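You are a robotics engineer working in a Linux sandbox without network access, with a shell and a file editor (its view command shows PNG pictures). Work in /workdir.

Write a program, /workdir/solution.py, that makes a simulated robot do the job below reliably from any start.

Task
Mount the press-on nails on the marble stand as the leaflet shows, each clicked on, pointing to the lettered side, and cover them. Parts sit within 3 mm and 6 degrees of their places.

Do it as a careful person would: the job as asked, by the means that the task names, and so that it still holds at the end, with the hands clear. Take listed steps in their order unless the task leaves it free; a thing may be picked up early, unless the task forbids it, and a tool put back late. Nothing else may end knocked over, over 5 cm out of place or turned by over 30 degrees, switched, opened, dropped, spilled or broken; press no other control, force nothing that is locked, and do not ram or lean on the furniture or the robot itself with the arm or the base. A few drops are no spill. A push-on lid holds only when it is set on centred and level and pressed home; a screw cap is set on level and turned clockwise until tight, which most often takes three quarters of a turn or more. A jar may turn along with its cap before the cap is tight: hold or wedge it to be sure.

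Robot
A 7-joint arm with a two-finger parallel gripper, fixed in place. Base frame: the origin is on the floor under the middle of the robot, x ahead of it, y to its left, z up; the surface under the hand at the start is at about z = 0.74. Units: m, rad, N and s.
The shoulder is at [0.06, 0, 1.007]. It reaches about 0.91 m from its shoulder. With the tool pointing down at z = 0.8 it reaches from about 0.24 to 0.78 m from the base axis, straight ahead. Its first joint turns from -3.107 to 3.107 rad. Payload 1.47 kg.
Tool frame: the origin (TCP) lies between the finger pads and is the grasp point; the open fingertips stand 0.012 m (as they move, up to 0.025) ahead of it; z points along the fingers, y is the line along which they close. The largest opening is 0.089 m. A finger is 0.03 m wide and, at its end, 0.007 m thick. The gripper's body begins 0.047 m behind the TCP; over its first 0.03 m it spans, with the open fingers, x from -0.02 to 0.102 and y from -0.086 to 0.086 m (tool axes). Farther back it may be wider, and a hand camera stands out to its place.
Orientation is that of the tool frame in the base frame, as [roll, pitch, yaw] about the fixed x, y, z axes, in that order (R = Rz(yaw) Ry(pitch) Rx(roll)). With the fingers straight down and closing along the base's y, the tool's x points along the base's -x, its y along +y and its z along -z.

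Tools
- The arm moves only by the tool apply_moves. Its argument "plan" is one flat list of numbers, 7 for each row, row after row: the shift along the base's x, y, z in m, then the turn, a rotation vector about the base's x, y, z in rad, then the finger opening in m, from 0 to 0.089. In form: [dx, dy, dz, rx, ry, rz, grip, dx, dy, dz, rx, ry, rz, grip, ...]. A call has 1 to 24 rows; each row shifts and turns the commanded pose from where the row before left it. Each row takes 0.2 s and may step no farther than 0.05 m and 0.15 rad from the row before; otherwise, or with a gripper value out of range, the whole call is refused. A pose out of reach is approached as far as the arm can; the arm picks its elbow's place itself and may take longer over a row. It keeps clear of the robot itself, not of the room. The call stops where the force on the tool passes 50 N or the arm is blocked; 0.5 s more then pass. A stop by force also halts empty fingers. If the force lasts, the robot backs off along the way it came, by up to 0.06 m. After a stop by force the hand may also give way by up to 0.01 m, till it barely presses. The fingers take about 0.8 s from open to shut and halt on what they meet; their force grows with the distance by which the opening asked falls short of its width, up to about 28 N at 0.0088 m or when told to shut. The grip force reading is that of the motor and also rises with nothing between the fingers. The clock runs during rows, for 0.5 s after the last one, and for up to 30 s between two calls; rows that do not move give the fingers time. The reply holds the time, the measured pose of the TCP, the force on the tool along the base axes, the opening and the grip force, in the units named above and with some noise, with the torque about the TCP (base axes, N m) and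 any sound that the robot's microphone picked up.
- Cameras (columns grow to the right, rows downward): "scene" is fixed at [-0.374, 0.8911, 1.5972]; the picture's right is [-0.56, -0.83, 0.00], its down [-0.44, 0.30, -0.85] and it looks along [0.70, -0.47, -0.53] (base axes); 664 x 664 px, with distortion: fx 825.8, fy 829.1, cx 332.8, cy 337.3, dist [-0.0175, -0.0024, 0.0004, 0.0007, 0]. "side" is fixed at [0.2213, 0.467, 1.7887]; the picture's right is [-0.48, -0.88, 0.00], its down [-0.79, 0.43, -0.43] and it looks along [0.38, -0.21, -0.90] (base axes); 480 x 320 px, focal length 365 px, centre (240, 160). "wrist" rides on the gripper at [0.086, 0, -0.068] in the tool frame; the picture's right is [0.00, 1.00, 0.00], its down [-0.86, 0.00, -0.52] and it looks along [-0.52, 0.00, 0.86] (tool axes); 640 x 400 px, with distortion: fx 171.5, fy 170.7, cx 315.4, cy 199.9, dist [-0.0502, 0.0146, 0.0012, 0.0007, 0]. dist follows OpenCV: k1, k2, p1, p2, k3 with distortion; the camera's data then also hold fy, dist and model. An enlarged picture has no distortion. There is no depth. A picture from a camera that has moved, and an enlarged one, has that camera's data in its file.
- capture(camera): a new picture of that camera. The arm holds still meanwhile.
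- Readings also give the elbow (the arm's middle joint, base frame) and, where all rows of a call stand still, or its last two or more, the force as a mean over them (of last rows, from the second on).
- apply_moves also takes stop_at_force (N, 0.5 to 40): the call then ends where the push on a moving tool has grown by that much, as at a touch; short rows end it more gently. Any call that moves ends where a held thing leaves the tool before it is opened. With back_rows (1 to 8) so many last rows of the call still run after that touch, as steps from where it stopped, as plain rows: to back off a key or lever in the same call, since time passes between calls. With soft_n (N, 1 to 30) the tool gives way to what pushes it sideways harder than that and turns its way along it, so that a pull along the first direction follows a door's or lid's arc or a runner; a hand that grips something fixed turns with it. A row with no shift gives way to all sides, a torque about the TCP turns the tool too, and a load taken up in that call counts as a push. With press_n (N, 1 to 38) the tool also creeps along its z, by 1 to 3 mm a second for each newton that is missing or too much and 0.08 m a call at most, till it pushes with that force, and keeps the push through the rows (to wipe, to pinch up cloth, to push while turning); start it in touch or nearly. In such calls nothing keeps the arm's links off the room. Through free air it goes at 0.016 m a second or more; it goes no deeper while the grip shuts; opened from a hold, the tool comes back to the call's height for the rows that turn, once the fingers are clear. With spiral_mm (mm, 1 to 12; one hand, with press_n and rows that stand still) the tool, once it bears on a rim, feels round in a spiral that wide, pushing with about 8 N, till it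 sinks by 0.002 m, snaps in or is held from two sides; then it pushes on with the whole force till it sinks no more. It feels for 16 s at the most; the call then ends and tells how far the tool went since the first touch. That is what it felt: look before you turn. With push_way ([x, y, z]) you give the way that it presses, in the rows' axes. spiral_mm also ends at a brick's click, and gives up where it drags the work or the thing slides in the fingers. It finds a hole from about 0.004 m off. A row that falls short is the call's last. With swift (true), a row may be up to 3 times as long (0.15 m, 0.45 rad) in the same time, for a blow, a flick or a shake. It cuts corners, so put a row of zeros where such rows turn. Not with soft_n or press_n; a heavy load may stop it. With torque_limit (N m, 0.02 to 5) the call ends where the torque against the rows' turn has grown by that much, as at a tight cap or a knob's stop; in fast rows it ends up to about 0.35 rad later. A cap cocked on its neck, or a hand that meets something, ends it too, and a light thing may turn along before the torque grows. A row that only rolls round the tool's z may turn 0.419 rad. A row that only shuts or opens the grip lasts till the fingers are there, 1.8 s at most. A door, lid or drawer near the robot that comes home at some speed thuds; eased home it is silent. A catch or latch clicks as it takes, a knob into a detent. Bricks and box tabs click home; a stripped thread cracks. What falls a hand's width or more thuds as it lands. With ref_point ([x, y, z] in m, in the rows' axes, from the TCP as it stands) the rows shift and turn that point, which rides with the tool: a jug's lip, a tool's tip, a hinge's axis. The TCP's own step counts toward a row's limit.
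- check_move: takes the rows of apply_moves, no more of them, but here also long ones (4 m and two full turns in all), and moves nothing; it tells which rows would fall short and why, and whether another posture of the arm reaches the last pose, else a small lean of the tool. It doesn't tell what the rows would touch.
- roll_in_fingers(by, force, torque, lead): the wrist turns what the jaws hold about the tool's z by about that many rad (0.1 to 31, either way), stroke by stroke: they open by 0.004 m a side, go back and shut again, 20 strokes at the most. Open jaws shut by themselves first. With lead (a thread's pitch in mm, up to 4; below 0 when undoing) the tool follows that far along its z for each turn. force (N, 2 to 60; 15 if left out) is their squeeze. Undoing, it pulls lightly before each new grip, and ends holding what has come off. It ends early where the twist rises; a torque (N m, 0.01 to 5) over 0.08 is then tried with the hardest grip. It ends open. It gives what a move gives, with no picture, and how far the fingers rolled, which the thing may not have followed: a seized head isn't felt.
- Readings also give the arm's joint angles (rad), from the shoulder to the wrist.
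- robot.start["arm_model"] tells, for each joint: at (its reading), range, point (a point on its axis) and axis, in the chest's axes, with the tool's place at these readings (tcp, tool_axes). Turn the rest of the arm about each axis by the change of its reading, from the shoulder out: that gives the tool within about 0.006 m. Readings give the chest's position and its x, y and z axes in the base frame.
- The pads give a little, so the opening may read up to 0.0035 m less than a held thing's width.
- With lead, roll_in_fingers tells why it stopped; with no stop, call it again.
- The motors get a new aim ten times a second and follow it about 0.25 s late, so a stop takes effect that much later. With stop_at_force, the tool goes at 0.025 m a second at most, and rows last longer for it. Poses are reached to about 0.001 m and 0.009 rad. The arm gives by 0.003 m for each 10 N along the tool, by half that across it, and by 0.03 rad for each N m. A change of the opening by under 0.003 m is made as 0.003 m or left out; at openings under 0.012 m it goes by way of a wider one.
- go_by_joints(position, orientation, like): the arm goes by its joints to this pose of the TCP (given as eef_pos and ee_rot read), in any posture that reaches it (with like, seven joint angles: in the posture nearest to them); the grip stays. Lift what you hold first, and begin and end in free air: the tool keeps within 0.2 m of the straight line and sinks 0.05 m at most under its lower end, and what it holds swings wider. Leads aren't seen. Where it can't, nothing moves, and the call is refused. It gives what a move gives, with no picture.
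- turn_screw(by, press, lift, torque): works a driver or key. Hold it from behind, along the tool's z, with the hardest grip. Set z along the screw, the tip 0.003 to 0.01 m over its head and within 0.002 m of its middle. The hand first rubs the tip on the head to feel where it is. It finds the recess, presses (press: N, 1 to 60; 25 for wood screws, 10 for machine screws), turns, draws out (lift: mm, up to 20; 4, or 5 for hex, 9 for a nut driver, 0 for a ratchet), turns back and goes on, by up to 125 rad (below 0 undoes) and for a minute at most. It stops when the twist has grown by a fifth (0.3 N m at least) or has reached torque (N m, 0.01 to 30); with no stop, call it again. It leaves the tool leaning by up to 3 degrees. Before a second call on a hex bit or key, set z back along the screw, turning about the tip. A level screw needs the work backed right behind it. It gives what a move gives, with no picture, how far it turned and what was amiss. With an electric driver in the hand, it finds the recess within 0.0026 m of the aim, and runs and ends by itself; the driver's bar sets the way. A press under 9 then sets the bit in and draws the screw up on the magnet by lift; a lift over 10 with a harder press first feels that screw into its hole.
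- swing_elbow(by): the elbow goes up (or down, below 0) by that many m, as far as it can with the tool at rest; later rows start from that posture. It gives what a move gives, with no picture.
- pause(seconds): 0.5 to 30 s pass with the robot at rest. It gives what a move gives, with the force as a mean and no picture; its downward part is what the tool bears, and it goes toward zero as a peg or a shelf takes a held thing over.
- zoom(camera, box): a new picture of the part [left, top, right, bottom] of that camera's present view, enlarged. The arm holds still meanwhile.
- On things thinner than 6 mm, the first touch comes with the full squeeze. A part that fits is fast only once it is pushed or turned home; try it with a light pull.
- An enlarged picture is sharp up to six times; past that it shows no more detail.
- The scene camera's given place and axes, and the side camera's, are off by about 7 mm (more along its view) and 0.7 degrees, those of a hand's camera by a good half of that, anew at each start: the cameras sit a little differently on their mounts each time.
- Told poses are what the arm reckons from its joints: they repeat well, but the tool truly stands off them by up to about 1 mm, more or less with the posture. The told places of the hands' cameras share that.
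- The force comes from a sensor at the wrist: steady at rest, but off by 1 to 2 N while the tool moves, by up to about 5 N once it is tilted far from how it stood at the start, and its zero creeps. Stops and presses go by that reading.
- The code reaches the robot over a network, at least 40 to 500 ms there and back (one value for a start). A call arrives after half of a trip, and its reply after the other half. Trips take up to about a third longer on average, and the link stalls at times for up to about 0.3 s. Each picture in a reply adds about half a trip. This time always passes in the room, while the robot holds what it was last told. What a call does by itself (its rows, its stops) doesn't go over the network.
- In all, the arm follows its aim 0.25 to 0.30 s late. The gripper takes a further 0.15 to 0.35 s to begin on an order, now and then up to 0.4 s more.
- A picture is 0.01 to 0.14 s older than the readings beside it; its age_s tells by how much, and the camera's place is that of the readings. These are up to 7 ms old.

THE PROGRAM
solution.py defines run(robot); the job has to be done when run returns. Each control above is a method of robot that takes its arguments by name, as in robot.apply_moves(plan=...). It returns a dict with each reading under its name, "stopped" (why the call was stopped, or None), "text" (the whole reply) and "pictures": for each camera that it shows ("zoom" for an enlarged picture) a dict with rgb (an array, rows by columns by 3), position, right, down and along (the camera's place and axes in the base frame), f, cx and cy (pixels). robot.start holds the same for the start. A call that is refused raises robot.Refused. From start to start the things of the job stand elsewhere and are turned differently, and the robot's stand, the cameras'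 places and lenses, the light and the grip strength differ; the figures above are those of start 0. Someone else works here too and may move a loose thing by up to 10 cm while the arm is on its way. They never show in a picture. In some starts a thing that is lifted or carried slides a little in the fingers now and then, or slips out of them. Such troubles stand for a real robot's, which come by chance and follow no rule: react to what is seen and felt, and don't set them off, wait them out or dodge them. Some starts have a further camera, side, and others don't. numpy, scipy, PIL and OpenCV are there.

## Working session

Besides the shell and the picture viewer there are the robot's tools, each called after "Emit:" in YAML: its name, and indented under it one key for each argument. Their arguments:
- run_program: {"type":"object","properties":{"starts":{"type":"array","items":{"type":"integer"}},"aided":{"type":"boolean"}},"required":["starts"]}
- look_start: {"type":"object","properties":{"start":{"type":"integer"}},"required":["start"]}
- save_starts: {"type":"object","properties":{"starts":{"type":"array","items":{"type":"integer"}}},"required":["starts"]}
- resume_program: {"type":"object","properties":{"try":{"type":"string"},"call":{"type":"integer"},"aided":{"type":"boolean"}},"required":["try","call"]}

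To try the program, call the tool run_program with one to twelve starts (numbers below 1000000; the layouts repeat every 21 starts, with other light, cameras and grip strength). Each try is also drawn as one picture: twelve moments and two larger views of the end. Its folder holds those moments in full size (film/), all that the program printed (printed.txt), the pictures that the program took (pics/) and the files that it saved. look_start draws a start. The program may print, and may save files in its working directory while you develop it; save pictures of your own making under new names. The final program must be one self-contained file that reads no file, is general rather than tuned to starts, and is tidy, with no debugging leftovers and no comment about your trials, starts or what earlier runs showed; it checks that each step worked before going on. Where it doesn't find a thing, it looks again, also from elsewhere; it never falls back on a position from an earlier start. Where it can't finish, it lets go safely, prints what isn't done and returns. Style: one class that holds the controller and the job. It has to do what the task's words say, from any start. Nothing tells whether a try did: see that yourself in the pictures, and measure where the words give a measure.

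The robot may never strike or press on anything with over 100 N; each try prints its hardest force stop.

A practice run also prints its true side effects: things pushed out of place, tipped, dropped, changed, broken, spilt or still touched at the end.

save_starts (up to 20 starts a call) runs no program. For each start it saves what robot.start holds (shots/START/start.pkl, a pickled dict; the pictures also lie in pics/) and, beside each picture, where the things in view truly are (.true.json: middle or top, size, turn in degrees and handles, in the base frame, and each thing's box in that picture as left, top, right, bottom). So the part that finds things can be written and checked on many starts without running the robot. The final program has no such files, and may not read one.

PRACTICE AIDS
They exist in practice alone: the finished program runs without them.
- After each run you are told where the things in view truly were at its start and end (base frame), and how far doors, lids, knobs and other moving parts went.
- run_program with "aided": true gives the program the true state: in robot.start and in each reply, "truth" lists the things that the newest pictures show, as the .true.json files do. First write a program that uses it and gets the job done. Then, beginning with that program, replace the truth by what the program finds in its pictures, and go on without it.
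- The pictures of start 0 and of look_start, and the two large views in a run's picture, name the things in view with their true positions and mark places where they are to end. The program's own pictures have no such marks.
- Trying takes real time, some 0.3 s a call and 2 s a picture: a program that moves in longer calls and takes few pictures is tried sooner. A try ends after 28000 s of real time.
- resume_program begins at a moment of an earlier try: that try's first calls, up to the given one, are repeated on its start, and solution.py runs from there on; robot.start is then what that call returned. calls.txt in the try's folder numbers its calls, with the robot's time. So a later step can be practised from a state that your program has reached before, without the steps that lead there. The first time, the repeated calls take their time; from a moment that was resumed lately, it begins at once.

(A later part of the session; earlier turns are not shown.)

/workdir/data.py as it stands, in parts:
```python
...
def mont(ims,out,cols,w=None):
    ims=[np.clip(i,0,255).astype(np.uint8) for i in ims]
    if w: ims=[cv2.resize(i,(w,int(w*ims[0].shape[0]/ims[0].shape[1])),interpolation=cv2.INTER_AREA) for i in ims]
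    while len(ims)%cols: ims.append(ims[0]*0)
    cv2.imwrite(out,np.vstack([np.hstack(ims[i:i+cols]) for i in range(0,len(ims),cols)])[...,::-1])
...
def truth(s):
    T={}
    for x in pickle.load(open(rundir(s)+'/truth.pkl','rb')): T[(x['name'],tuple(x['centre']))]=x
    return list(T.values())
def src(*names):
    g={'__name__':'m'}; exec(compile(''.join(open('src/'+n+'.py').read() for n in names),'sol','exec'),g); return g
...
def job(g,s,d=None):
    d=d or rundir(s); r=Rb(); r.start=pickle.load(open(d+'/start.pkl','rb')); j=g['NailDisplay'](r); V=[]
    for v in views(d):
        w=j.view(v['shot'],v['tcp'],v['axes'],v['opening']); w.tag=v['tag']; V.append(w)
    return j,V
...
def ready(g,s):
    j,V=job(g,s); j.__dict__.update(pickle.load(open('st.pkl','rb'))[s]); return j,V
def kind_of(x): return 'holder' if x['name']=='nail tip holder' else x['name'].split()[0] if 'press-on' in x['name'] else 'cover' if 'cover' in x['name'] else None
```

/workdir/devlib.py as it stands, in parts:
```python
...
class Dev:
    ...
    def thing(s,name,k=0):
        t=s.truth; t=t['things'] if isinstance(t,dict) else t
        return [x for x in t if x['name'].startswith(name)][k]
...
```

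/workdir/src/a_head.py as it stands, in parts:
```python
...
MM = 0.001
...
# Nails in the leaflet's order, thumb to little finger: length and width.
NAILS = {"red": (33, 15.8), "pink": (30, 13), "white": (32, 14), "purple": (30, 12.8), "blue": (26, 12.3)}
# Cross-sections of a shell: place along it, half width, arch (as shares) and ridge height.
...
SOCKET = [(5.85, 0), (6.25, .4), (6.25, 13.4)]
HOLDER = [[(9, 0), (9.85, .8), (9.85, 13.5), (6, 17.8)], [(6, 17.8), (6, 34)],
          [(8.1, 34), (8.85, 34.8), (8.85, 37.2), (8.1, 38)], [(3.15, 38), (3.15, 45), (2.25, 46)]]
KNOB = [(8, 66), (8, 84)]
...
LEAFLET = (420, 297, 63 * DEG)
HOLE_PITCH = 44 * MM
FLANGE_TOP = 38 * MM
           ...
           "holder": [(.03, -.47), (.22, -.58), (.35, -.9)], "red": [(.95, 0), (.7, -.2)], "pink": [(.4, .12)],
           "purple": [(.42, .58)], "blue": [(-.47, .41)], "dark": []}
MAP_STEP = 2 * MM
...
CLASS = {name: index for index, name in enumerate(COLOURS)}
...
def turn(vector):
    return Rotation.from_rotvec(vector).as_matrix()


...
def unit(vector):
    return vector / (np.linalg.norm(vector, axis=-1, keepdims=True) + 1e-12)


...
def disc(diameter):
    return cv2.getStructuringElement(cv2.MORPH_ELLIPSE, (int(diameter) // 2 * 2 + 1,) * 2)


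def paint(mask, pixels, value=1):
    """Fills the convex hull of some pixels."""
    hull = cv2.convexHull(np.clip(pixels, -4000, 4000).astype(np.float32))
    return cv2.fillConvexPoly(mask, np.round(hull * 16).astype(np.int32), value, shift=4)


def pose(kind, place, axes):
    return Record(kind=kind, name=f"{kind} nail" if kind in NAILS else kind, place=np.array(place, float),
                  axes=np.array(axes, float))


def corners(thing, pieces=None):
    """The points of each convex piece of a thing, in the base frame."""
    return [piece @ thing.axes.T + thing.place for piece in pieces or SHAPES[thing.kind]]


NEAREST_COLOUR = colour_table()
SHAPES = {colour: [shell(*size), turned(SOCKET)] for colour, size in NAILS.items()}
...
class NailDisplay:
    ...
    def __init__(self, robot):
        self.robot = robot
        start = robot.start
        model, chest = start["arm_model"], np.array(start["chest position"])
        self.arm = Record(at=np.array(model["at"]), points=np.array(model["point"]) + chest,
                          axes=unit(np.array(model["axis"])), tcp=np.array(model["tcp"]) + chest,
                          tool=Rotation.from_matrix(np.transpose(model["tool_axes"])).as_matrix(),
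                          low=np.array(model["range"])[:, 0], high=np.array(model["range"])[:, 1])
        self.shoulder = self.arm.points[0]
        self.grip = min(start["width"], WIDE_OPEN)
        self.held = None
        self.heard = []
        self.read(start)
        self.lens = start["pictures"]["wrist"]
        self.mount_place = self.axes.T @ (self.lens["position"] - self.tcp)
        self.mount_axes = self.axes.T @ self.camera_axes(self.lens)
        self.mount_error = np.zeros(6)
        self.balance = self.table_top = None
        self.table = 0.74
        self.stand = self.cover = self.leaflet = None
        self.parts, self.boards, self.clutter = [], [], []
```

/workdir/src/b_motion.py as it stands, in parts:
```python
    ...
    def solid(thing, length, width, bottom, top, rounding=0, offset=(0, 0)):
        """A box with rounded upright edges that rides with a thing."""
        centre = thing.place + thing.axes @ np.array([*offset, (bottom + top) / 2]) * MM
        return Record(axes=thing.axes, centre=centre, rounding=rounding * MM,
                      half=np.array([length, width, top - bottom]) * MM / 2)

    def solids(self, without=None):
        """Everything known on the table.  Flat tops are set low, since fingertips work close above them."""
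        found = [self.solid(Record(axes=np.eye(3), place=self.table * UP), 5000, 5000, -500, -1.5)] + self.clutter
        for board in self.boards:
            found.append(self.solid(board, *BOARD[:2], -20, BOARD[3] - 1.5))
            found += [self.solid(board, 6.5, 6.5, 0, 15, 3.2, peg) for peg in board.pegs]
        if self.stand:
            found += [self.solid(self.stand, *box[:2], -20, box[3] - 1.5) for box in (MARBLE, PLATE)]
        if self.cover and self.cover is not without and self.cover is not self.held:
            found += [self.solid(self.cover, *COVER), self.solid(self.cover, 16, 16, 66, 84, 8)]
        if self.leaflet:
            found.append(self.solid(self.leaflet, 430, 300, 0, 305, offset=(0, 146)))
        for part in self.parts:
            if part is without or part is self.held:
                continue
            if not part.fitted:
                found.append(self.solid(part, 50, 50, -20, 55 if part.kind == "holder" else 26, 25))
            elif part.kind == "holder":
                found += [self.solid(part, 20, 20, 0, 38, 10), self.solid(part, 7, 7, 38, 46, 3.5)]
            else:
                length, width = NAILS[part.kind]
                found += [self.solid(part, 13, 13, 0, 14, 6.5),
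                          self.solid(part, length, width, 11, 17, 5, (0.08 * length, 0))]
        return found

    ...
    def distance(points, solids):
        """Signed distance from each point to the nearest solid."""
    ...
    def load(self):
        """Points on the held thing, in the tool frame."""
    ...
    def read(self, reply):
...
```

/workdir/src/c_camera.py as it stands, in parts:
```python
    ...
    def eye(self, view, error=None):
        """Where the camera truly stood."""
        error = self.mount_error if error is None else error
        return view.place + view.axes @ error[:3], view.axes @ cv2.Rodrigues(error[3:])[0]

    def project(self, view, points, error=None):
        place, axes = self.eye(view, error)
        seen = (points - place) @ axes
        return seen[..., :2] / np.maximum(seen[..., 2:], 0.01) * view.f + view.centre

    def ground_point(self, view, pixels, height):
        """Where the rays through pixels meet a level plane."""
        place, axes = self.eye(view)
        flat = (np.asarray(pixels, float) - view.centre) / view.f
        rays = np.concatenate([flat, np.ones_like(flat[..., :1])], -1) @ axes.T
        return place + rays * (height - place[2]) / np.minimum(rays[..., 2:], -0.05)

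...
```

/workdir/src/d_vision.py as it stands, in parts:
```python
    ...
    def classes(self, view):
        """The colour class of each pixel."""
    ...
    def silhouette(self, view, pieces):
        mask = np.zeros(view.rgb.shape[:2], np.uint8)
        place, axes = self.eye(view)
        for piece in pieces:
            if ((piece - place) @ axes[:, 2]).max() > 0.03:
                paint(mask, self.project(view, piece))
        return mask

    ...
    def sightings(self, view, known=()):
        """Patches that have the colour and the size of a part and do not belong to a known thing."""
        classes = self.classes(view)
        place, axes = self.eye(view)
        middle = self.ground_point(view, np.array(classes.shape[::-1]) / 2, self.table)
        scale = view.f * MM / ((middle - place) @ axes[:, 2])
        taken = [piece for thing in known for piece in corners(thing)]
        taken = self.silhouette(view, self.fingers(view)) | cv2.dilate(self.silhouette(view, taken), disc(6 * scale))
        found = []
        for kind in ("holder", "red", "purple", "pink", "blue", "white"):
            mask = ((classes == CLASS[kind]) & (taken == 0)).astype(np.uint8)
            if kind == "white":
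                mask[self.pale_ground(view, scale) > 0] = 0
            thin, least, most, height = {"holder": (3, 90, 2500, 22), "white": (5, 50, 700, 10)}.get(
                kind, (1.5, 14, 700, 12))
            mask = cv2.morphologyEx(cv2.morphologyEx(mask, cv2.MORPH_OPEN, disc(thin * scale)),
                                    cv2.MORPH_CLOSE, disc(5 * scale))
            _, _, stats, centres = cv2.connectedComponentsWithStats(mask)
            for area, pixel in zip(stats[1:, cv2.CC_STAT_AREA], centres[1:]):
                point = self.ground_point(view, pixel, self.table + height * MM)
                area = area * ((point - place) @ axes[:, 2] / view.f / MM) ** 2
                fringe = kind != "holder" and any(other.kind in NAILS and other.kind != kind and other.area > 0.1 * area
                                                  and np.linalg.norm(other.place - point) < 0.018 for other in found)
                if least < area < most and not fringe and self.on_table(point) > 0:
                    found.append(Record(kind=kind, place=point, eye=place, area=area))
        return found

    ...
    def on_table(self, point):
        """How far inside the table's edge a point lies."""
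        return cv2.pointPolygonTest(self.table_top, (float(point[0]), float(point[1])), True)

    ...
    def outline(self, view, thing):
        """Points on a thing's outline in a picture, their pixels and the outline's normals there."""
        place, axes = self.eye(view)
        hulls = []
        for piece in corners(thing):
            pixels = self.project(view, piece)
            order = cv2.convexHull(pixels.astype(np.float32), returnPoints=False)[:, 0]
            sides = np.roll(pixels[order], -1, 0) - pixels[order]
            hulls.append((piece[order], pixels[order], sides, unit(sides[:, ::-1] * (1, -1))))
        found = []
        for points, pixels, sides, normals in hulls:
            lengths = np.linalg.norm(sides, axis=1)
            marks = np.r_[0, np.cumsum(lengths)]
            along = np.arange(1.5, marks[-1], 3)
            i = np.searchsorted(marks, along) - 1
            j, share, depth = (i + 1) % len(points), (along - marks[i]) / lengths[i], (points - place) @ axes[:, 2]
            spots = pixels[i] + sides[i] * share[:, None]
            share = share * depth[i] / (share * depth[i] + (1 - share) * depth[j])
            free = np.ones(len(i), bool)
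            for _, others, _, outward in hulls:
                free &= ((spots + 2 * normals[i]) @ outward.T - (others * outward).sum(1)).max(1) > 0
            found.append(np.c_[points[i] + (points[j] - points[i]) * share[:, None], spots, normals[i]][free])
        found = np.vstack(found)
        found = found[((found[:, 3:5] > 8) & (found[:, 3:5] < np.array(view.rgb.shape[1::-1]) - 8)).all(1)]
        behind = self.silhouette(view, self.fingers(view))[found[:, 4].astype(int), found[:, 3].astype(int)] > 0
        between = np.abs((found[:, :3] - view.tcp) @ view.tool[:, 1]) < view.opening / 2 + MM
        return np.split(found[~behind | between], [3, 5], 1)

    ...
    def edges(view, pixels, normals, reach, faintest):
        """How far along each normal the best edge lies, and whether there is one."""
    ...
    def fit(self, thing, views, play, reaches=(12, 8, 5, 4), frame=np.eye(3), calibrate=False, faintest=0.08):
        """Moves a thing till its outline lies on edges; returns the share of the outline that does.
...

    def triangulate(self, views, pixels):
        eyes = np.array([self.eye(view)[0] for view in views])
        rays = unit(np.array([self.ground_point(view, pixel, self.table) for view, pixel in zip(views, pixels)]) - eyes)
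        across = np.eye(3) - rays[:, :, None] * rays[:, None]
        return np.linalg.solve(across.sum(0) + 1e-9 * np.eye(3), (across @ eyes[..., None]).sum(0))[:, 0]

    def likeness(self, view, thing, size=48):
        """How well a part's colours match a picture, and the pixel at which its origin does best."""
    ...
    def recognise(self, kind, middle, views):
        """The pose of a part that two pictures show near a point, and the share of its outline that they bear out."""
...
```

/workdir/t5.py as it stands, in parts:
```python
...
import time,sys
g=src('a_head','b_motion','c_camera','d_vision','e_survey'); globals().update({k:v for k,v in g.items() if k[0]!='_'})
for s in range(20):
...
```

```bash
cd /workdir && python - <<'E'
s=open('/workdir/src/d_vision.py').read()
s=s.replace('{"holder": (3, 90, 2500, 22)','{"holder": (2, 50, 2500, 22)')
s=s.replace("if least < area < most and not fringe and self.on_table(point) > 0:","""if least < area < most and not fringe and self.on_table(point) > 0.012 \\
                        and self.distance(point, self.scenery()) > -0.005:""")
open('/workdir/src/d_vision.py','w').write(s)
s=open('/workdir/src/b_motion.py').read()
s=s.replace('''    def solids(self, without=None):''','''    def scenery(self):
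        """The tall things that have no part in the job."""
        if self.leaflet is None:
            return []
        sloping = pose("leaflet", self.leaflet.place, self.leaflet.axes @ turn([LEAFLET[2] - np.pi / 2, 0, 0]))
        return self.clutter + [self.solid(sloping, LEAFLET[0] + 6, 170, -60, LEAFLET[1] + 3, offset=(0, 83))]

    def solids(self, without=None):''')
s=s.replace("5000, 5000, -500, -1.5)] + self.clutter","5000, 5000, -500, self.haze - 1.5)]\n        found += self.scenery()")
s=s.replace('''        if self.leaflet:
            found.append(self.solid(self.leaflet, 430, 300, 0, 305, offset=(0, 146)))
''','')
s=s.replace('''            if not part.fitted:
                found.append(self.solid(part, 50, 50, -20, 55 if part.kind == "holder" else 26, 25))
            elif part.kind''','''            if part.kind''')
open('/workdir/src/b_motion.py','w').write(s)
s=open('/workdir/src/a_head.py').read()
s=s.replace("        self.table = 0.74\n","        self.table, self.haze = 0.74, 0\n")
open('/workdir/src/a_head.py','w').write(s)
E
cat > t6.py <<'E'
from data import *
import time,sys
g=src('a_head','b_motion','c_camera','d_vision','e_survey'); globals().update({k:v for k,v in g.items() if k[0]!='_'})
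ims=[]; res={}
for s in range(20):
    t0=time.time(); j,V=ready(g,s); G={}; res[s]=[]
    for v in V:
        if isinstance(v.tag,tuple): G.setdefault(str(v.tag),[]).append(v)
    line=[]
    for W in G.values():
        kind,c=W[0].tag; c=np.array(c)
        if len(W)<2: continue
        px=[]; kinds=[]
        for v in W:
            S=[x for x in j.sightings(v,[j.leaflet]) if (x.kind=='holder')==(kind=='holder')]
            if not S: break
            x=min(S,key=lambda x:np.linalg.norm(j.project(v,x.place)-j.project(v,c))); px.append(j.project(v,x.place)); kinds.append(x.kind)
        if len(px)<2: line.append(kind+' UNSEEN'); continue
        m=j.triangulate(W,px); p=j.recognise(kind,m,W); cen=p.place+p.axes@([0,0,.023] if kind=='holder' else [.08*NAILS[kind][0]*MM,0,.0083])
        x=min([x for x in truth(s) if kind_of(x)==kind],key=lambda x:np.linalg.norm(c-x['centre']))
        tilt=np.degrees(np.arccos(p.axes[2,2])); e=(cen-c)*1e3; res[s].append((p,x))
        if p.share<.8 or abs(tilt-x['tilt'])>4 or np.abs(e).max()>3 or any(k!=kind for k in kinds):
            line.append('%s%s %.2f t%d/%d %s'%(kind,'' if all(k==kind for k in kinds) else kinds,p.share,tilt,x['tilt'],e.round().astype(int)))
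            im=np.clip(W[0].rgb*j.balance,0,255).astype(np.uint8).copy()
            for u in j.outline(W[0],p)[1]: cv2.circle(im,tuple(np.round(u).astype(int).tolist()),1,(0,255,0),-1)
            im=cv2.getRectSubPix(im,(300,300),tuple(map(float,j.project(W[0],cen)))); cv2.putText(im,'%d %s'%(s,kind),(2,14),0,.5,(255,255,0)); ims.append(im)
    print(s,len(res[s]),' | '.join(line),'%.1fs'%(time.time()-t0))
pickle.dump(res,open('res.pkl','wb'))
mont(ims[:32],'m.png',8,240)
E
python t6.py
```

```text
0 10 pink 0.76 t88/89 [1 1 1] | white 0.78 t0/0 [2 1 1] | holder 0.75 t0/0 [0 3 1] | holder 0.66 t92/92 [1 1 1] | holder 0.68 t92/92 [-1  2  0] | holder 0.82 t1/0 [-3  0  0] | holder 0.72 t1/0 [-4  0  0] 7.4s
1 10 purple 0.69 t1/0 [1 1 0] | blue 0.71 t93/94 [1 0 0] | holder 0.68 t0/0 [1 1 0] | holder 0.72 t0/0 [1 0 0] | holder 0.68 t92/92 [1 0 0] 7.3s
2 9 blue['white', 'blue'] 0.89 t94/94 [0 1 0] | holder 0.75 t0/0 [-1  1 -1] 6.4s
3 9 red 0.79 t0/0 [1 1 0] | purple 0.78 t0/0 [0 1 0] | pink UNSEEN | holder 0.72 t0/0 [-2  2  1] | holder 0.80 t1/0 [-4  1  1] | holder 0.80 t0/0 [-2  2  2] | holder 0.80 t92/92 [-2  2  1] 5.9s
4 4 red 0.78 t0/0 [0 0 0] 3.9s
5 8 white 0.81 t0/0 [-3 -2  1] 5.4s
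6 10 white 0.78 t0/0 [0 1 1] | purple 0.69 t2/0 [0 0 1] | red 0.79 t0/0 [1 0 2] | holder 0.80 t93/92 [1 0 0] | holder 0.82 t0/0 [ 3 -2  1] | holder 0.79 t0/0 [ 3 -1  2] | holder 0.26 t0/0 [-1  1  7] | holder 0.79 t0/0 [ 2 -2  1] 7.1s
7 10 blue 0.59 t88/90 [ 0 -2 -1] | purple 0.78 t0/0 [-1 -1  0] 6.9s
8 9 red 0.76 t1/0 [1 0 2] | holder 0.66 t91/92 [1 2 0] | holder 0.76 t0/0 [0 2 0] 6.6s
9 9 holder 0.74 t0/0 [0 1 1] | holder 0.77 t0/0 [-1  1  1] | holder 0.77 t0/0 [-1  0  1] | holder 0.72 t0/0 [-1  0  1] 6.2s
10 9 white UNSEEN | purple 0.77 t0/0 [2 0 1] | red 0.77 t1/0 [2 0 1] | holder 0.80 t0/0 [1 0 1] | holder 0.78 t0/0 [2 1 1] | holder 0.77 t0/0 [2 0 0] 5.6s
11 9 red 0.71 t0/0 [-2  4  2] | blue 0.76 t93/94 [-1  3  2] | pink UNSEEN | holder 0.80 t1/0 [-4  2  0] | holder 0.76 t0/0 [-2  3  2] | holder 0.83 t0/0 [-4 -2 -1] | holder 0.78 t0/0 [-5 -2  2] | holder 0.80 t1/0 [-4 -4 -1] 5.7s
12 10 red 0.79 t0/0 [ 0 -1  0] | purple 0.75 t1/0 [-1 -1  1] | pink 0.76 t138/136 [ 0 -1 -1] | holder 0.72 t0/0 [ 0 -1  0] | holder 0.77 t0/0 [ 0 -1  0] | holder 0.80 t0/0 [0 0 0] 6.7s
13 9 blue 0.79 t94/94 [-1 -1  1] | holder 0.76 t0/0 [-1  0  1] 5.7s
14 10 pink 0.66 t88/89 [-3  8 -2] | purple 0.74 t1/0 [-6  6 -2] | white 0.45 t1/0 [-5  6 -1] | red 0.59 t1/0 [-7 -1 -3] | blue 0.84 t92/94 [-7 -3 -2] | holder 0.77 t0/0 [-8 -3 -2] | holder 0.85 t0/0 [-4 -5 -4] | holder 0.67 t0/0 [-6 -6 -3] | holder 0.87 t0/0 [-9  2 -2] | holder 0.75 t1/0 [-4 -5 -4] 6.7s
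15 10 blue 0.66 t135/134 [ 0  0 -1] | holder 0.79 t0/0 [-1 -1  0] | holder 0.78 t0/0 [ 0 -1  1] 6.8s
16 10 purple 0.80 t1/0 [1 3 2] | red 0.75 t0/0 [1 4 4] | white 0.84 t4/0 [-2  1  2] | blue 0.47 t86/94 [-3  1  0] | pink 0.48 t154/136 [-2  1  4] | holder 0.75 t0/0 [-2  4  1] | holder 0.72 t0/0 [-2  4  1] | holder 0.79 t0/0 [-5  1 -1] | holder 0.75 t0/0 [-4  0  0] | holder 0.68 t0/0 [-4  1  1] 6.7s
17 10 red 0.75 t0/0 [1 0 1] | blue 0.19 t87/72 [ 0 -5 -4] | holder 0.79 t0/0 [1 1 0] 6.6s
18 10 red 0.73 t0/0 [-1  0  2] | pink 0.72 t136/136 [-1 -1 -1] | holder 0.70 t0/0 [-1  0  0] | holder 0.80 t0/0 [-2  0  1] | holder 0.79 t0/0 [-2  0  1] | holder 0.75 t0/0 [-1  0  0] 6.5s
19 9 pink 0.67 t86/88 [1 2 2] | red 0.82 t0/0 [-1 -2  4] | holder 0.80 t0/0 [3 0 1] | holder 0.67 t0/0 [3 2 0] 6.1s
```

```bash
cd /workdir && sed -i 's/if p.share<.8 or abs(tilt-x\[.tilt.\])>4 or np.abs(e).max()>3 or any(k!=kind for k in kinds):/if p.share<.67 or abs(tilt-x["tilt"])>4:/; s/for s in range(20):/for s in ([int(a) for a in sys.argv[1:]] or range(20)):/; s/^pickle.dump(res/if len(res)==20: pickle.dump(res/' t6.py && python - <<'E'
s=open('/workdir/t6.py').read()
a=s.index("            im=np.clip(W[0]"); b=s.index("    print(s,len")
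s=s[:a]+'''            for w in W:
                im=np.clip(w.rgb*j.balance,0,255).astype(np.uint8).copy()
                for u in j.outline(w,p)[1]: cv2.circle(im,tuple(np.round(u).astype(int).tolist()),1,(0,255,0),-1)
                im=cv2.getRectSubPix(im,(300,300),tuple(map(float,j.project(w,cen)))); cv2.putText(im,'%d %s'%(s,kind),(2,14),0,.5,(255,255,0)); ims.append(im)
'''+s[b:]
s=s.replace("line.append(kind+' UNSEEN'); continue","line.append(kind+' UNSEEN'); ims+=[w.rgb[50:350,170:470] for w in W]; continue").replace("mont(ims[:32],'m.png',8,240)","mont(ims[:24],'m.png',6)")
open('/workdir/t6.py','w').write(s)
E
python t6.py 3 6 7 11 15 16 17
```

```text
3 9 pink UNSEEN 5.7s
6 10 holder 0.26 t0/0 [-1  1  7] 6.7s
7 10 blue 0.59 t88/90 [ 0 -2 -1] 6.6s
11 9 pink UNSEEN 5.8s
15 10 blue 0.66 t135/134 [ 0  0 -1] 6.7s
16 10 white 0.84 t4/0 [-2  1  2] | blue 0.47 t86/94 [-3  1  0] | pink 0.48 t154/136 [-2  1  4] 6.6s
17 10 blue 0.19 t87/72 [ 0 -5 -4] 6.6s
```

View /workdir/m.png

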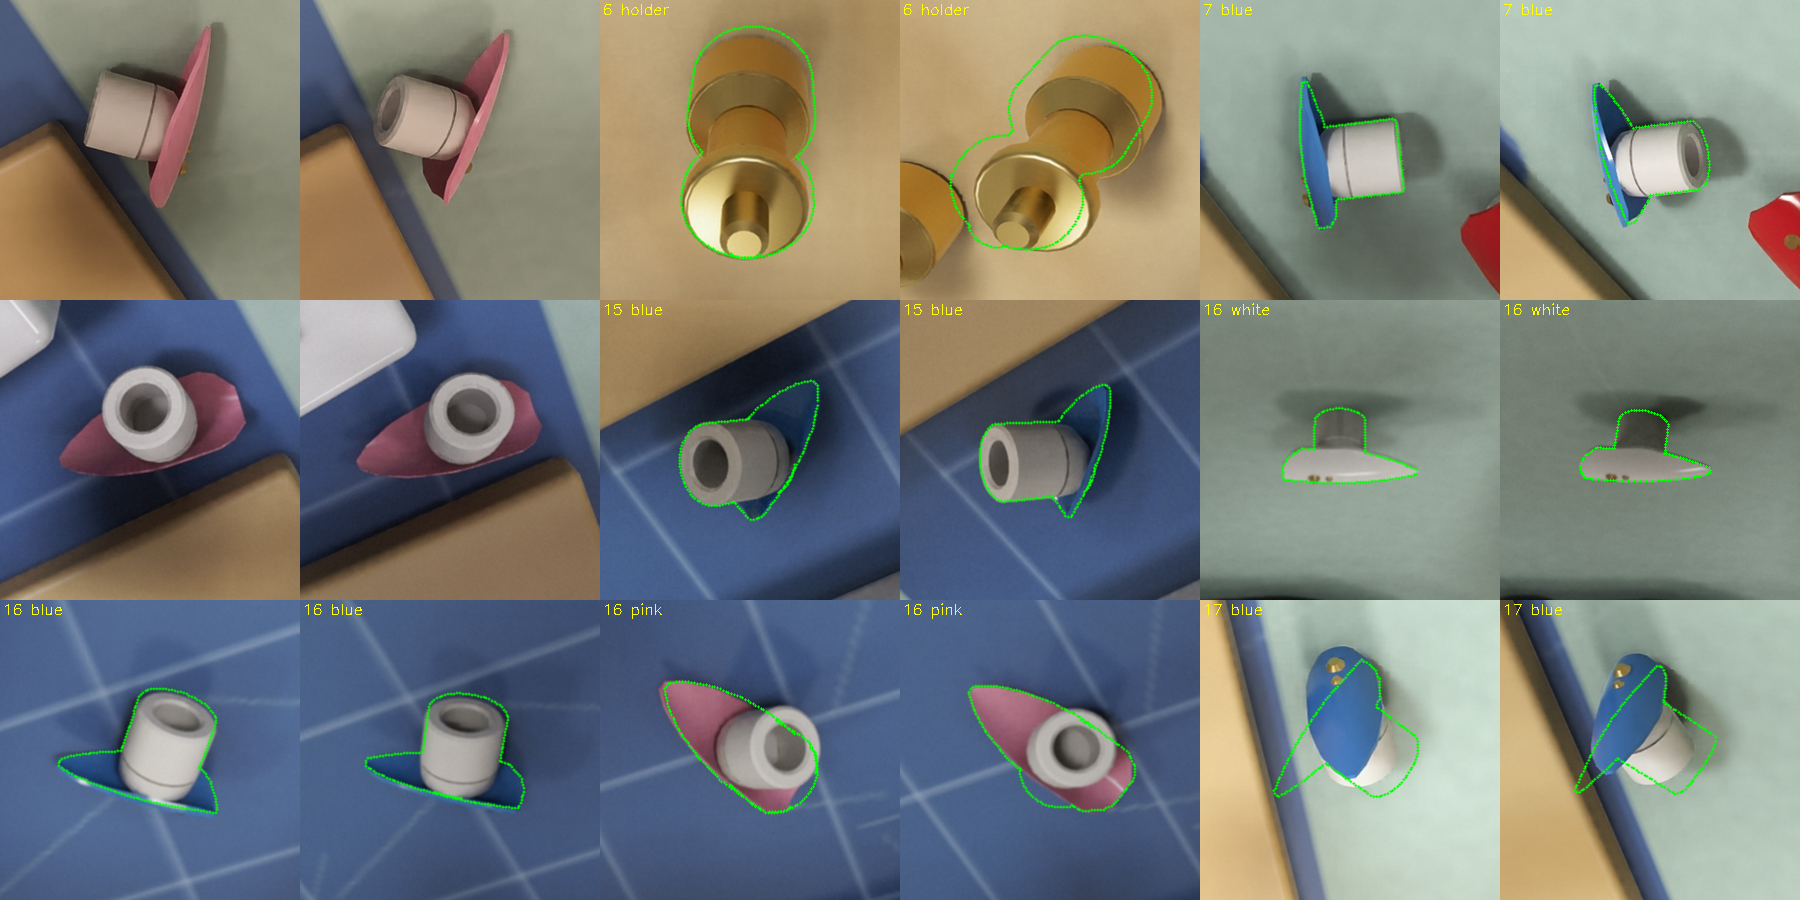

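```bash
cd /workdir && python - <<'E'
s=open('/workdir/src/d_vision.py').read()
s=s.replace('''            if ((piece - place) @ axes[:, 2]).max() > 0.03:
                paint(mask, self.project(view, piece))
''','''            depth = (piece - place) @ axes[:, 2] - 0.03
            front, back = piece[depth > 0, None], piece[None, depth <= 0]
            share = depth[depth > 0, None] / (depth[depth > 0, None] - depth[None, depth <= 0])
            if len(front):
                paint(mask, self.project(view, np.vstack([front[:, 0], *(front + (back - front) * share[..., None])])))
''')
s=s.replace('''            hulls.append((piece[order], pixels[order], sides, unit(sides[:, ::-1] * (1, -1))))
        found = []
        for points, pixels, sides, normals in hulls:''','''            hulls.append((piece[order], pixels[order], sides, unit(sides[:, ::-1] * (1, -1))))
        towards = thing.axes[:, 2] * np.sign((place - thing.place) @ thing.axes[:, 2])
        found = []
        for points, pixels, sides, normals in hulls:''')
s=s.replace('''            free = np.ones(len(i), bool)
            for _, others, _, outward in hulls:
                free &= ((spots + 2 * normals[i]) @ outward.T - (others * outward).sum(1)).max(1) > 0
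            found.append(np.c_[points[i] + (points[j] - points[i]) * share[:, None], spots, normals[i]][free])
''','''            points = points[i] + (points[j] - points[i]) * share[:, None]
            free = np.ones(len(i), bool)
            for piece, (_, others, _, outward) in zip(corners(thing), hulls):
                outside = ((spots + 2 * normals[i]) @ outward.T - (others * outward).sum(1)).max(1) > 0
                free &= outside | (points @ towards > (piece @ towards).max() + 2.5 * MM)
            found.append(np.c_[points, spots, normals[i]][free])
''')
a=s.index("    def triangulate")
s=s[:a]+'''    def likeness(self, view, thing, evidence):
        """A map of how well a thing's colours match a picture, by the pixel at which its middle is set."""
        shrink, masks = evidence
        half = 40
        origin = self.project(view, middle(thing))
        stencil = np.zeros((2 * half + 1, 2 * half + 1, 2), np.float32)
        layers = [((self.project(view, piece) - origin) * shrink + half, (0, 1) if thing.kind in NAILS and i else (1, 0))
                  for i, piece in enumerate(corners(thing))]
        for pixels, value in layers[::-1 if (self.eye(view)[0] - thing.place) @ thing.axes[:, 2] > 0 else 1]:
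            paint(stencil, pixels, value)
        return cv2.matchTemplate(cv2.copyMakeBorder(masks, *[half] * 4, cv2.BORDER_CONSTANT), stencil, cv2.TM_CCORR)

    def recognise(self, kind, near, views, known=()):
        """The pose of a thing that pictures show near a point, with the share of its outline that they bear out."""
        grid = np.mgrid[-18:19:1.5, -18:19:1.5, -20:21:2].reshape(3, -1).T * MM + near
        grid = grid[grid[:, 2] > self.table]
        windows = []
        for view in views:
            place, axes = self.eye(view)
            shrink = 1.5 / MM * ((near - place) @ axes[:, 2]) / view.f
            corner = self.project(view, near) * shrink - 72
            masks = np.dstack([self.classes(view) == CLASS[name] for name in (kind if kind in NAILS else "holder", "white")])
            masks[self.silhouette(view, [piece for thing in known for piece in corners(thing)]) > 0] = False
            masks = cv2.warpAffine(masks - np.float32(0.4), np.c_[np.eye(2) * shrink, -corner], (144, 144))
            windows.append((view, (shrink, masks), corner))

        def scores(thing, points):
            total = 0
            for view, evidence, corner in windows:
                at = np.clip(self.project(view, points) * evidence[0] - corner + 0.5, 0, 143).astype(int)
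                total = total + self.likeness(view, thing, evidence)[at[:, 1], at[:, 0]]
            return total

        guesses = []
        for roll, pitch in RESTS.get(kind, NAIL_RESTS):
            for yaw in range(0, 360, 15) if kind in NAILS or roll else (0,):
                guess = pose(kind, near, Rotation.from_euler("xyz", (roll, pitch, yaw), degrees=True).as_matrix())
                guess.place += near - middle(guess)
                found = scores(guess, grid)
                guess.place, guess.score = guess.place + grid[found.argmax()] - near, found.max()
                guesses.append(guess)
        guesses = sorted(guesses, key=lambda guess: -guess.score)[:6]
        for guess in guesses:
            guess.share = self.fit(guess, views, (6, 6, 6, 20, 20, 20), (14, 10, 8, 6, 5, 4))
            guess.score = scores(guess, middle(guess)[None])[0]
        most = max(1.0, *(guess.score for guess in guesses))
        return max(guesses, key=lambda guess: guess.share + guess.score / most)
'''
s=s.replace("middle = self.ground_point(view, np.array(classes.shape[::-1]) / 2, self.table)","centre = self.ground_point(view, np.array(classes.shape[::-1]) / 2, self.table)").replace("((middle - place) @ axes[:, 2])","((centre - place) @ axes[:, 2])")
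open('/workdir/src/d_vision.py','w').write(s)
s=open('/workdir/src/a_head.py').read()
s=s.replace("np.clip(pixels, -4000, 4000)","np.clip(pixels, -30000, 30000)")
s=s.replace('''NEAREST_COLOUR = ''','''def middle(thing):
    return thing.place + thing.axes[:, 2] * {"holder": 22, "cover": 75}.get(thing.kind, 10) * MM


NEAREST_COLOUR = ''')
s=s.replace('''HOLE_PITCH = 44 * MM''','''# Roll and pitch, in degrees, at which things come to rest.
RESTS = {"holder": [(0, 0), (92, 0)], "cover": [(0, 0)]}
NAIL_RESTS = [(0, 0), (90, 0), (-90, 0), (132, 0), (-132, 0), (165, 0), (-165, 0), (0, -70), (0, 48)]
HOLE_PITCH = 44 * MM''')
open('/workdir/src/a_head.py','w').write(s)
s=open('/workdir/t6.py').read()
s=s.replace("m=j.triangulate(W,px); p=j.recognise(kind,m,W)","p=j.recognise(kind,x.place,W)")
open('/workdir/t6.py','w').write(s)
E
python t6.py
```

```text
0 10 holder 0.67 t92/92 [1 1 1] 12.1s
1 10  12.0s
2 9  11.2s
3 10  12.0s
4 4 red 0.20 t63/0 [20 20 21] 7.8s
5 8  9.8s
6 10  12.2s
7 10  12.1s
8 9 holder 0.65 t91/92 [1 2 0] 9.7s
9 9  11.3s
10 9 white UNSEEN 10.1s
11 10  11.9s
12 10  11.7s
13 9 blue 0.44 t74/94 [0 0 2] 10.0s
14 10 pink 0.64 t88/89 [-3  8 -2] | white 0.47 t3/0 [-5  6  0] | red 0.61 t1/0 [-7 -1 -3] | holder 0.67 t0/0 [-7 -6 -3] 12.0s
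15 10 blue 0.66 t135/134 [ 0  0 -1] 12.0s
16 10 white 0.83 t4/0 [-2  1  2] | blue 0.50 t86/94 [-3  1  0] | holder 0.67 t0/0 [-2  4  1] 11.8s
17 10  12.1s
18 10  11.9s
19 9 holder 0.64 t0/0 [3 2 0] 11.4s
```

```bash
cd /workdir && python t6.py 4 13 8 14 >/dev/null; python -c "
import cv2; i=cv2.imread('m.png'); cv2.imwrite('m.png',i[:600])"
```

```text
(no output)
```

View /workdir/m.png

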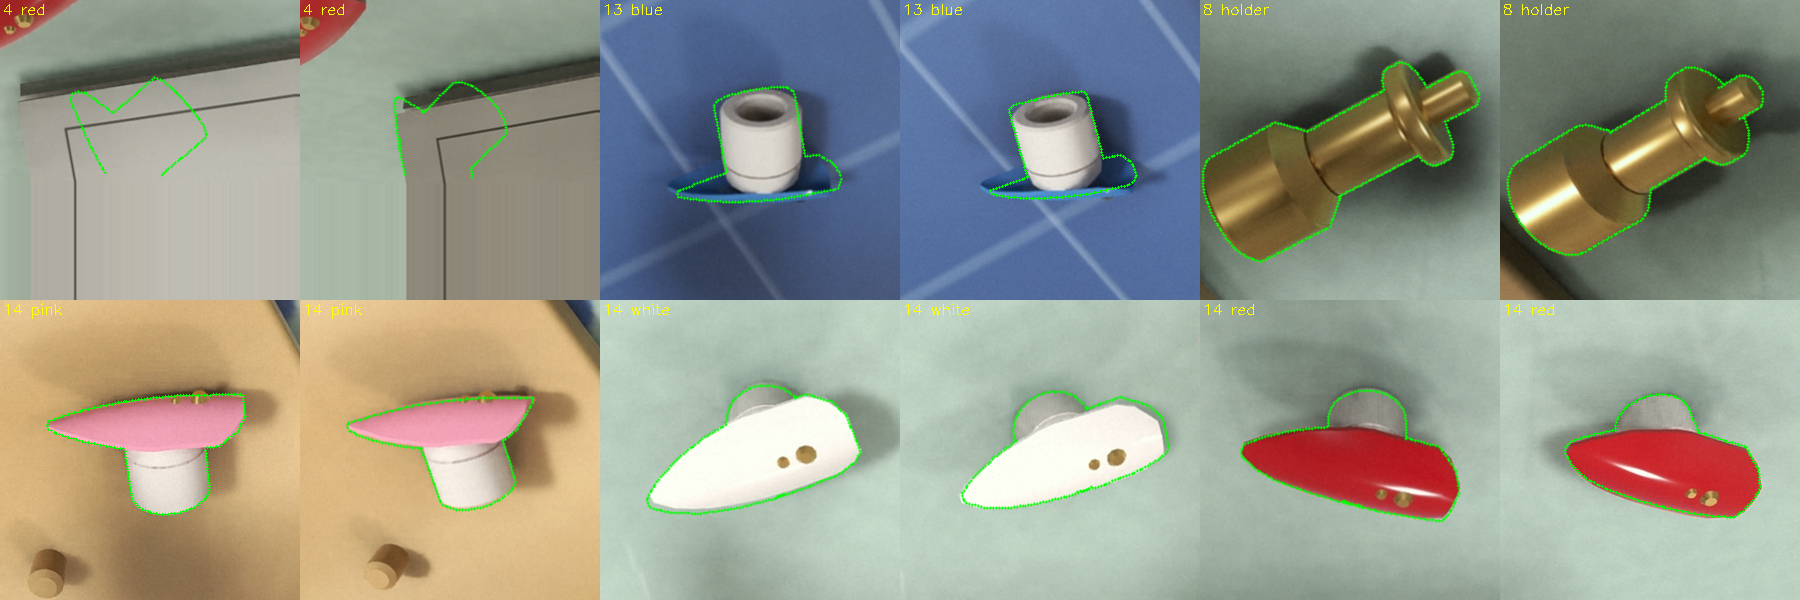

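```bash
cd /workdir && python - <<'E'
s=open('/workdir/src/a_head.py').read()
s=s.replace('"blue": [(-.47, .41)]','"blue": [(-.5, .44), (-.41, .35)]')
open('/workdir/src/a_head.py','w').write(s)
s=open('/workdir/src/d_vision.py').read()
s=s.replace("(0, 1) if thing.kind in NAILS and i else (1, 0))","(0, 1) if thing.kind in NAILS and i else (2, 0))")
s=s.replace("[:6]\n        for guess","[:8]\n        for guess")
open('/workdir/src/d_vision.py','w').write(s)
s=open('/workdir/t6.py').read()
s=s.replace("j.recognise(kind,x.place,W)","j.recognise(kind,x.place,W,[j.leaflet])")
open('/workdir/t6.py','w').write(s)
E
python t6.py | awk 'NF>3'
cat > t7.py <<'E'
from data import *
g=src('a_head','b_motion','c_camera','d_vision','e_survey'); globals().update({k:v for k,v in g.items() if k[0]!='_'})
res=pickle.load(open('res.pkl','rb')); acc={}
for s in range(20):
    j,V=ready(g,s)
    for p,x in res[s]:
        if p.share<.66: continue
        for v in V:
            if isinstance(v.tag,tuple) and v.tag[1]==x['centre']:
                q=pose(p.kind,p.place,p.axes); j.fit(q,[v],(1,1,1,.5,.5,.5),(5,4),frame=j.eye(v)[1]) if 0 else j.fit(q,[v],(1,1,0,.3,.3,.3),(5,4),frame=j.eye(v)[1])
                X,u,n=j.outline(v,q); o,ok=j.edges(v,u,n,5,.08); pl,ax=j.eye(v); mm=o*((X-pl)@ax[:,2])/v.f*1e3
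                N=(np.c_[n,0*o]@ax.T)@q.axes
                acc.setdefault(p.kind,[]).append(np.c_[(X-q.place)@q.axes*1e3,N,mm][ok])
A=np.vstack(acc['holder'])
print('holder radial'); 
for z0,z1 in [(1,7),(7,13),(14,17.5),(18,26),(26,33.9),(34.5,37.5),(38.5,45)]:
    k=(A[:,2]>z0)&(A[:,2]<z1)&(np.abs(A[:,5])<.3); print((z0,z1),k.sum(),np.percentile(A[k,6],[25,50,75]).round(2) if k.any() else '',end='; ')
print('\naxial')
for z0,z1,sg in [(-1,1,-1),(13,14,1),(33,35,-1),(37,38.1,1),(44,47,1)]:
    k=(A[:,2]>z0)&(A[:,2]<z1)&(A[:,5]*sg>.4); print((z0,z1),k.sum(),np.percentile(A[k,6],[25,50,75]).round(2) if k.any() else '',end='; ')
for c in NAILS:
    A=np.vstack(acc[c]); L=NAILS[c][0]; r=np.hypot(A[:,0],A[:,1]); sock=(r<6.3)&(A[:,2]<10.4); m=lambda k:'%.2f'%np.median(A[k,6]) if k.sum()>20 else '-'
    print('\n',c,'socket r',m(sock&(np.abs(A[:,5])<.3)),'bottom',m(sock&(A[:,5]<-.5)),'tip',m(~sock&(A[:,3]>.8)),'rear',m(~sock&(A[:,3]<-.8)),'side',[m(~sock&(np.abs(A[:,4])>.7)&(A[:,0]>a*L)&(A[:,0]<(a+.2)*L)) for a in (-.42,-.22,-.02,.18,.38)],'top',[m(~sock&(A[:,5]>.75)&(A[:,0]>a*L)&(A[:,0]<(a+.2)*L)) for a in (-.42,-.22,-.02,.18,.38)],'under',m(~sock&(A[:,5]<-.6)),end='')
E
python t7.py
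```

```text
0 10 holder 0.67 t92/92 [1 1 1] 11.9s
6 10 purple 0.66 t1/0 [0 0 1] 12.2s
8 9 holder 0.65 t91/92 [1 2 0] 12.5s
10 9 white UNSEEN 10.8s
13 9 blue 0.42 t83/94 [0 1 2] 10.7s
14 10 pink 0.62 t88/89 [-3  8 -2] | white 0.53 t4/0 [-6  6  0] | red 0.61 t1/0 [-7 -1 -3] | holder 0.67 t0/0 [-7 -6 -3] 13.3s
16 10 white 0.84 t4/0 [-1  1  2] | blue 0.45 t86/94 [-3  1  0] | holder 0.67 t0/0 [-2  4  1] 12.3s
19 9 holder 0.64 t0/0 [3 2 0] 11.8s
holder radial
(1, 7) 1809 [-0.05 -0.01  0.04]; (7, 13) 1872 [-0.05  0.02  0.1 ]; (14, 17.5) 0 ; (18, 26) 1996 [-0.    0.05  0.14]; (26, 33.9) 939 [0.04 0.11 0.14]; (34.5, 37.5) 4649 [-0.04  0.01  0.05]; (38.5, 45) 2328 [0.01 0.1  0.15]; 
axial
(-1, 1) 5111 [-0.01  0.02  0.05]; (13, 14) 1232 [0.01 0.12 0.16]; (33, 35) 1578 [0.02 0.1  0.14]; (37, 38.1) 4033 [-0.01  0.04  0.09]; (44, 47) 1913 [-0.05 -0.    0.03]; 
 red socket r -0.01 bottom 0.03 tip -0.12 rear -0.07 side ['-0.01', '-0.01', '0.04', '0.04', '-0.02'] top ['-0.09', '0.02', '0.02', '0.05', '0.02'] under -0.01
 pink socket r -0.00 bottom 0.02 tip -0.00 rear 0.05 side ['0.05', '-0.00', '0.02', '0.04', '0.07'] top ['-0.03', '0.02', '0.02', '0.03', '0.04'] under 0.01
 white socket r -0.01 bottom 0.02 tip 0.00 rear -0.00 side ['0.00', '-0.03', '-0.01', '-0.00', '0.01'] top ['-', '-', '-', '-', '-'] under -0.03
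 purple socket r -0.01 bottom -0.05 tip -0.04 rear 0.01 side ['0.01', '-0.01', '-0.01', '0.01', '0.02'] top ['-', '-', '-', '-', '-'] under -
 blue socket r -0.00 bottom -0.01 tip -0.04 rear -0.05 side ['-0.16', '-0.14', '-0.16', '-0.06', '-0.01'] top ['-0.00', '0.00', '0.01', '-0.01', '0.01'] under 0.02
```

```bash
cd /workdir && sed -i 's/"blue": (26, 12.3)/"blue": (26, 12)/; s/(9.85, 13.5), (6, 17.8)\], \[(6, 17.8), (6, 34)\]/(9.85, 13.7), (6.1, 17.8)], [(6.1, 17.8), (6.1, 34)]/; s/(3.15, 38), (3.15, 45)/(3.25, 38), (3.25, 45)/' src/a_head.py && cat > t8.py <<'E'
from data import *
import sys
g=src('a_head','b_motion','c_camera','d_vision','e_survey'); globals().update({k:v for k,v in g.items() if k[0]!='_'})
res=pickle.load(open('res.pkl','rb')); rng=np.random.default_rng(0)
def feat(rgb,mode):
    b=cv2.GaussianBlur(rgb,(0,0),1)
    if mode[0]=='sqrt': t=np.sqrt(b)
    else: t=6*np.log(b+mode[2])
    m=t.mean(2,keepdims=True); return (m+(t-m)*mode[1]).astype(np.float32)/mode[1]**.5
modes=[('sqrt',1),('sqrt',2),('log',1,20),('log',2,20),('log',3,20),('log',2,8)]
out={m:{} for m in modes}
for s in range(20):
    if s in(14,): continue
    j,V=ready(g,s)
    for p,x in res[s]:
        if p.kind=='holder' and rng.random()<.6: continue
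        W=[v for v in V if isinstance(v.tag,tuple) and v.tag[1]==x['centre']]
        P=[(p.place+rng.normal(0,.0006,3),turn(rng.normal(0,.09,3))@p.axes) for _ in range(3)]
        for m in modes:
            for v in W: v.soft=feat(v.rgb,m)
            for a in P:
                q=pose(p.kind,*a); sh=j.fit(q,W,(6,6,6,20,20,20),(14,10,8,6,5,4))
                out[m].setdefault(p.kind,[]).append((sh,abs(np.degrees(np.arccos(q.axes[2,2]))-x['tilt'])))
for m in modes:
    print(m,*['%s %.2f/%.2f t%.1f/%.1f |'%(k,np.mean(np.array(a)[:,0]),np.percentile(np.array(a)[:,0],5),np.mean(np.array(a)[:,1]),np.percentile(np.array(a)[:,1],95)) for k,a in sorted(out[m].items())])
E
python t8.py
```

```text
('sqrt', 1) blue 0.74/0.43 t2.2/6.7 | holder 0.54/0.25 t4.8/15.1 | pink 0.78/0.54 t1.6/6.2 | purple 0.79/0.69 t1.0/1.3 | red 0.77/0.70 t1.6/3.2 | white 0.82/0.64 t1.6/4.1 |
('sqrt', 2) blue 0.75/0.41 t2.1/5.2 | holder 0.54/0.24 t4.9/15.1 | pink 0.77/0.53 t1.8/6.4 | purple 0.79/0.68 t1.0/1.6 | red 0.76/0.62 t1.8/5.1 | white 0.82/0.42 t1.7/4.9 |
('log', 1, 20) blue 0.71/0.41 t2.5/7.8 | holder 0.53/0.25 t4.9/15.0 | pink 0.76/0.54 t1.9/6.1 | purple 0.79/0.67 t1.1/1.1 | red 0.78/0.71 t1.8/3.6 | white 0.82/0.61 t1.7/5.4 |
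('log', 2, 20) blue 0.72/0.44 t2.2/6.3 | holder 0.53/0.25 t5.0/15.3 | pink 0.75/0.48 t2.0/6.4 | purple 0.78/0.67 t1.3/2.3 | red 0.77/0.73 t1.9/3.9 | white 0.83/0.74 t1.6/3.6 |
('log', 3, 20) blue 0.71/0.44 t2.3/7.0 | holder 0.54/0.26 t5.0/15.2 | pink 0.75/0.52 t1.9/6.1 | purple 0.78/0.66 t1.5/5.4 | red 0.76/0.54 t2.1/6.2 | white 0.82/0.69 t1.2/3.0 |
('log', 2, 8) blue 0.69/0.43 t2.4/8.2 | holder 0.54/0.26 t5.1/15.6 | pink 0.74/0.47 t2.1/7.2 | purple 0.78/0.67 t1.4/3.8 | red 0.77/0.64 t2.1/4.8 | white 0.82/0.66 t1.5/3.4 |
```

```bash
cd /workdir && python - <<'E'
s=open('/workdir/src/d_vision.py').read()
s=s.replace('''        windows = []
''','''        windows, guides = [], []
''')
s=s.replace('''            masks = cv2.warpAffine(masks - np''','''            guide = masks[..., 0] | (masks[..., 1] & (kind in NAILS))
            guide = cv2.morphologyEx(guide.astype(np.float32), cv2.MORPH_CLOSE, disc(2 / shrink))
            guides.append(Record(**{**vars(view), "soft": np.dstack([cv2.GaussianBlur(3 * guide, (0, 0), 2)] * 3)}))
            masks = cv2.warpAffine(masks - np''')
s=s.replace('''            guess.share = self.fit(guess, views, (6, 6, 6, 20, 20, 20), (14, 10, 8, 6, 5, 4))
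            guess.score = scores(guess, middle(guess)[None])[0]
''','''            if rank % 2 == 0:
                self.fit(guess, guides, (6, 6, 6, 20, 20, 20), (24, 16, 10))
            guess.share = self.fit(guess, views, (6, 6, 6, 20, 20, 20), (14, 10, 8, 6, 5, 4)[2 - 2 * (rank % 2):])
            guess.score = scores(guess, middle(guess)[None])[0]
''')
s=s.replace('''        guesses = sorted(guesses, key=lambda guess: -guess.score)[:8]
        for guess in guesses:
''','''        guesses = [pose(kind, guess.place, guess.axes) for guess in sorted(guesses, key=lambda guess: -guess.score)[:5]
                   for _ in range(2)]
        for rank, guess in enumerate(guesses):
''')
open('/workdir/src/d_vision.py','w').write(s)
E
python t6.py | awk 'NF>3'; python - <<'E'
import pickle,numpy as np,sys
sys.path.insert(0,'/workdir')
r=pickle.load(open('/workdir/res.pkl','rb'))
for k in 'holder red pink white purple blue'.split(): print(k,np.percentile([p.share for s in r for p,x in r[s] if p.kind==k],[0,10,50,90]).round(2))
E
```

```text
10 9 white UNSEEN 11.1s
14 10 pink 0.64 t88/89 [-3  8 -2] | white 0.53 t4/0 [-6  6  0] | red 0.61 t1/0 [-7 -1 -3] 11.1s
15 10 blue 0.65 t136/134 [ 0  0 -1] 13.0s
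16 10 white 0.84 t4/0 [-1  1  2] 13.1s
holder [0.68 0.74 0.8  0.86]
red [0.61 0.74 0.8  0.84]
pink [0.64 0.71 0.85 0.92]
white [0.53 0.81 0.87 0.9 ]
purple [0.69 0.74 0.83 0.9 ]
blue [0.65 0.74 0.83 0.87]
```

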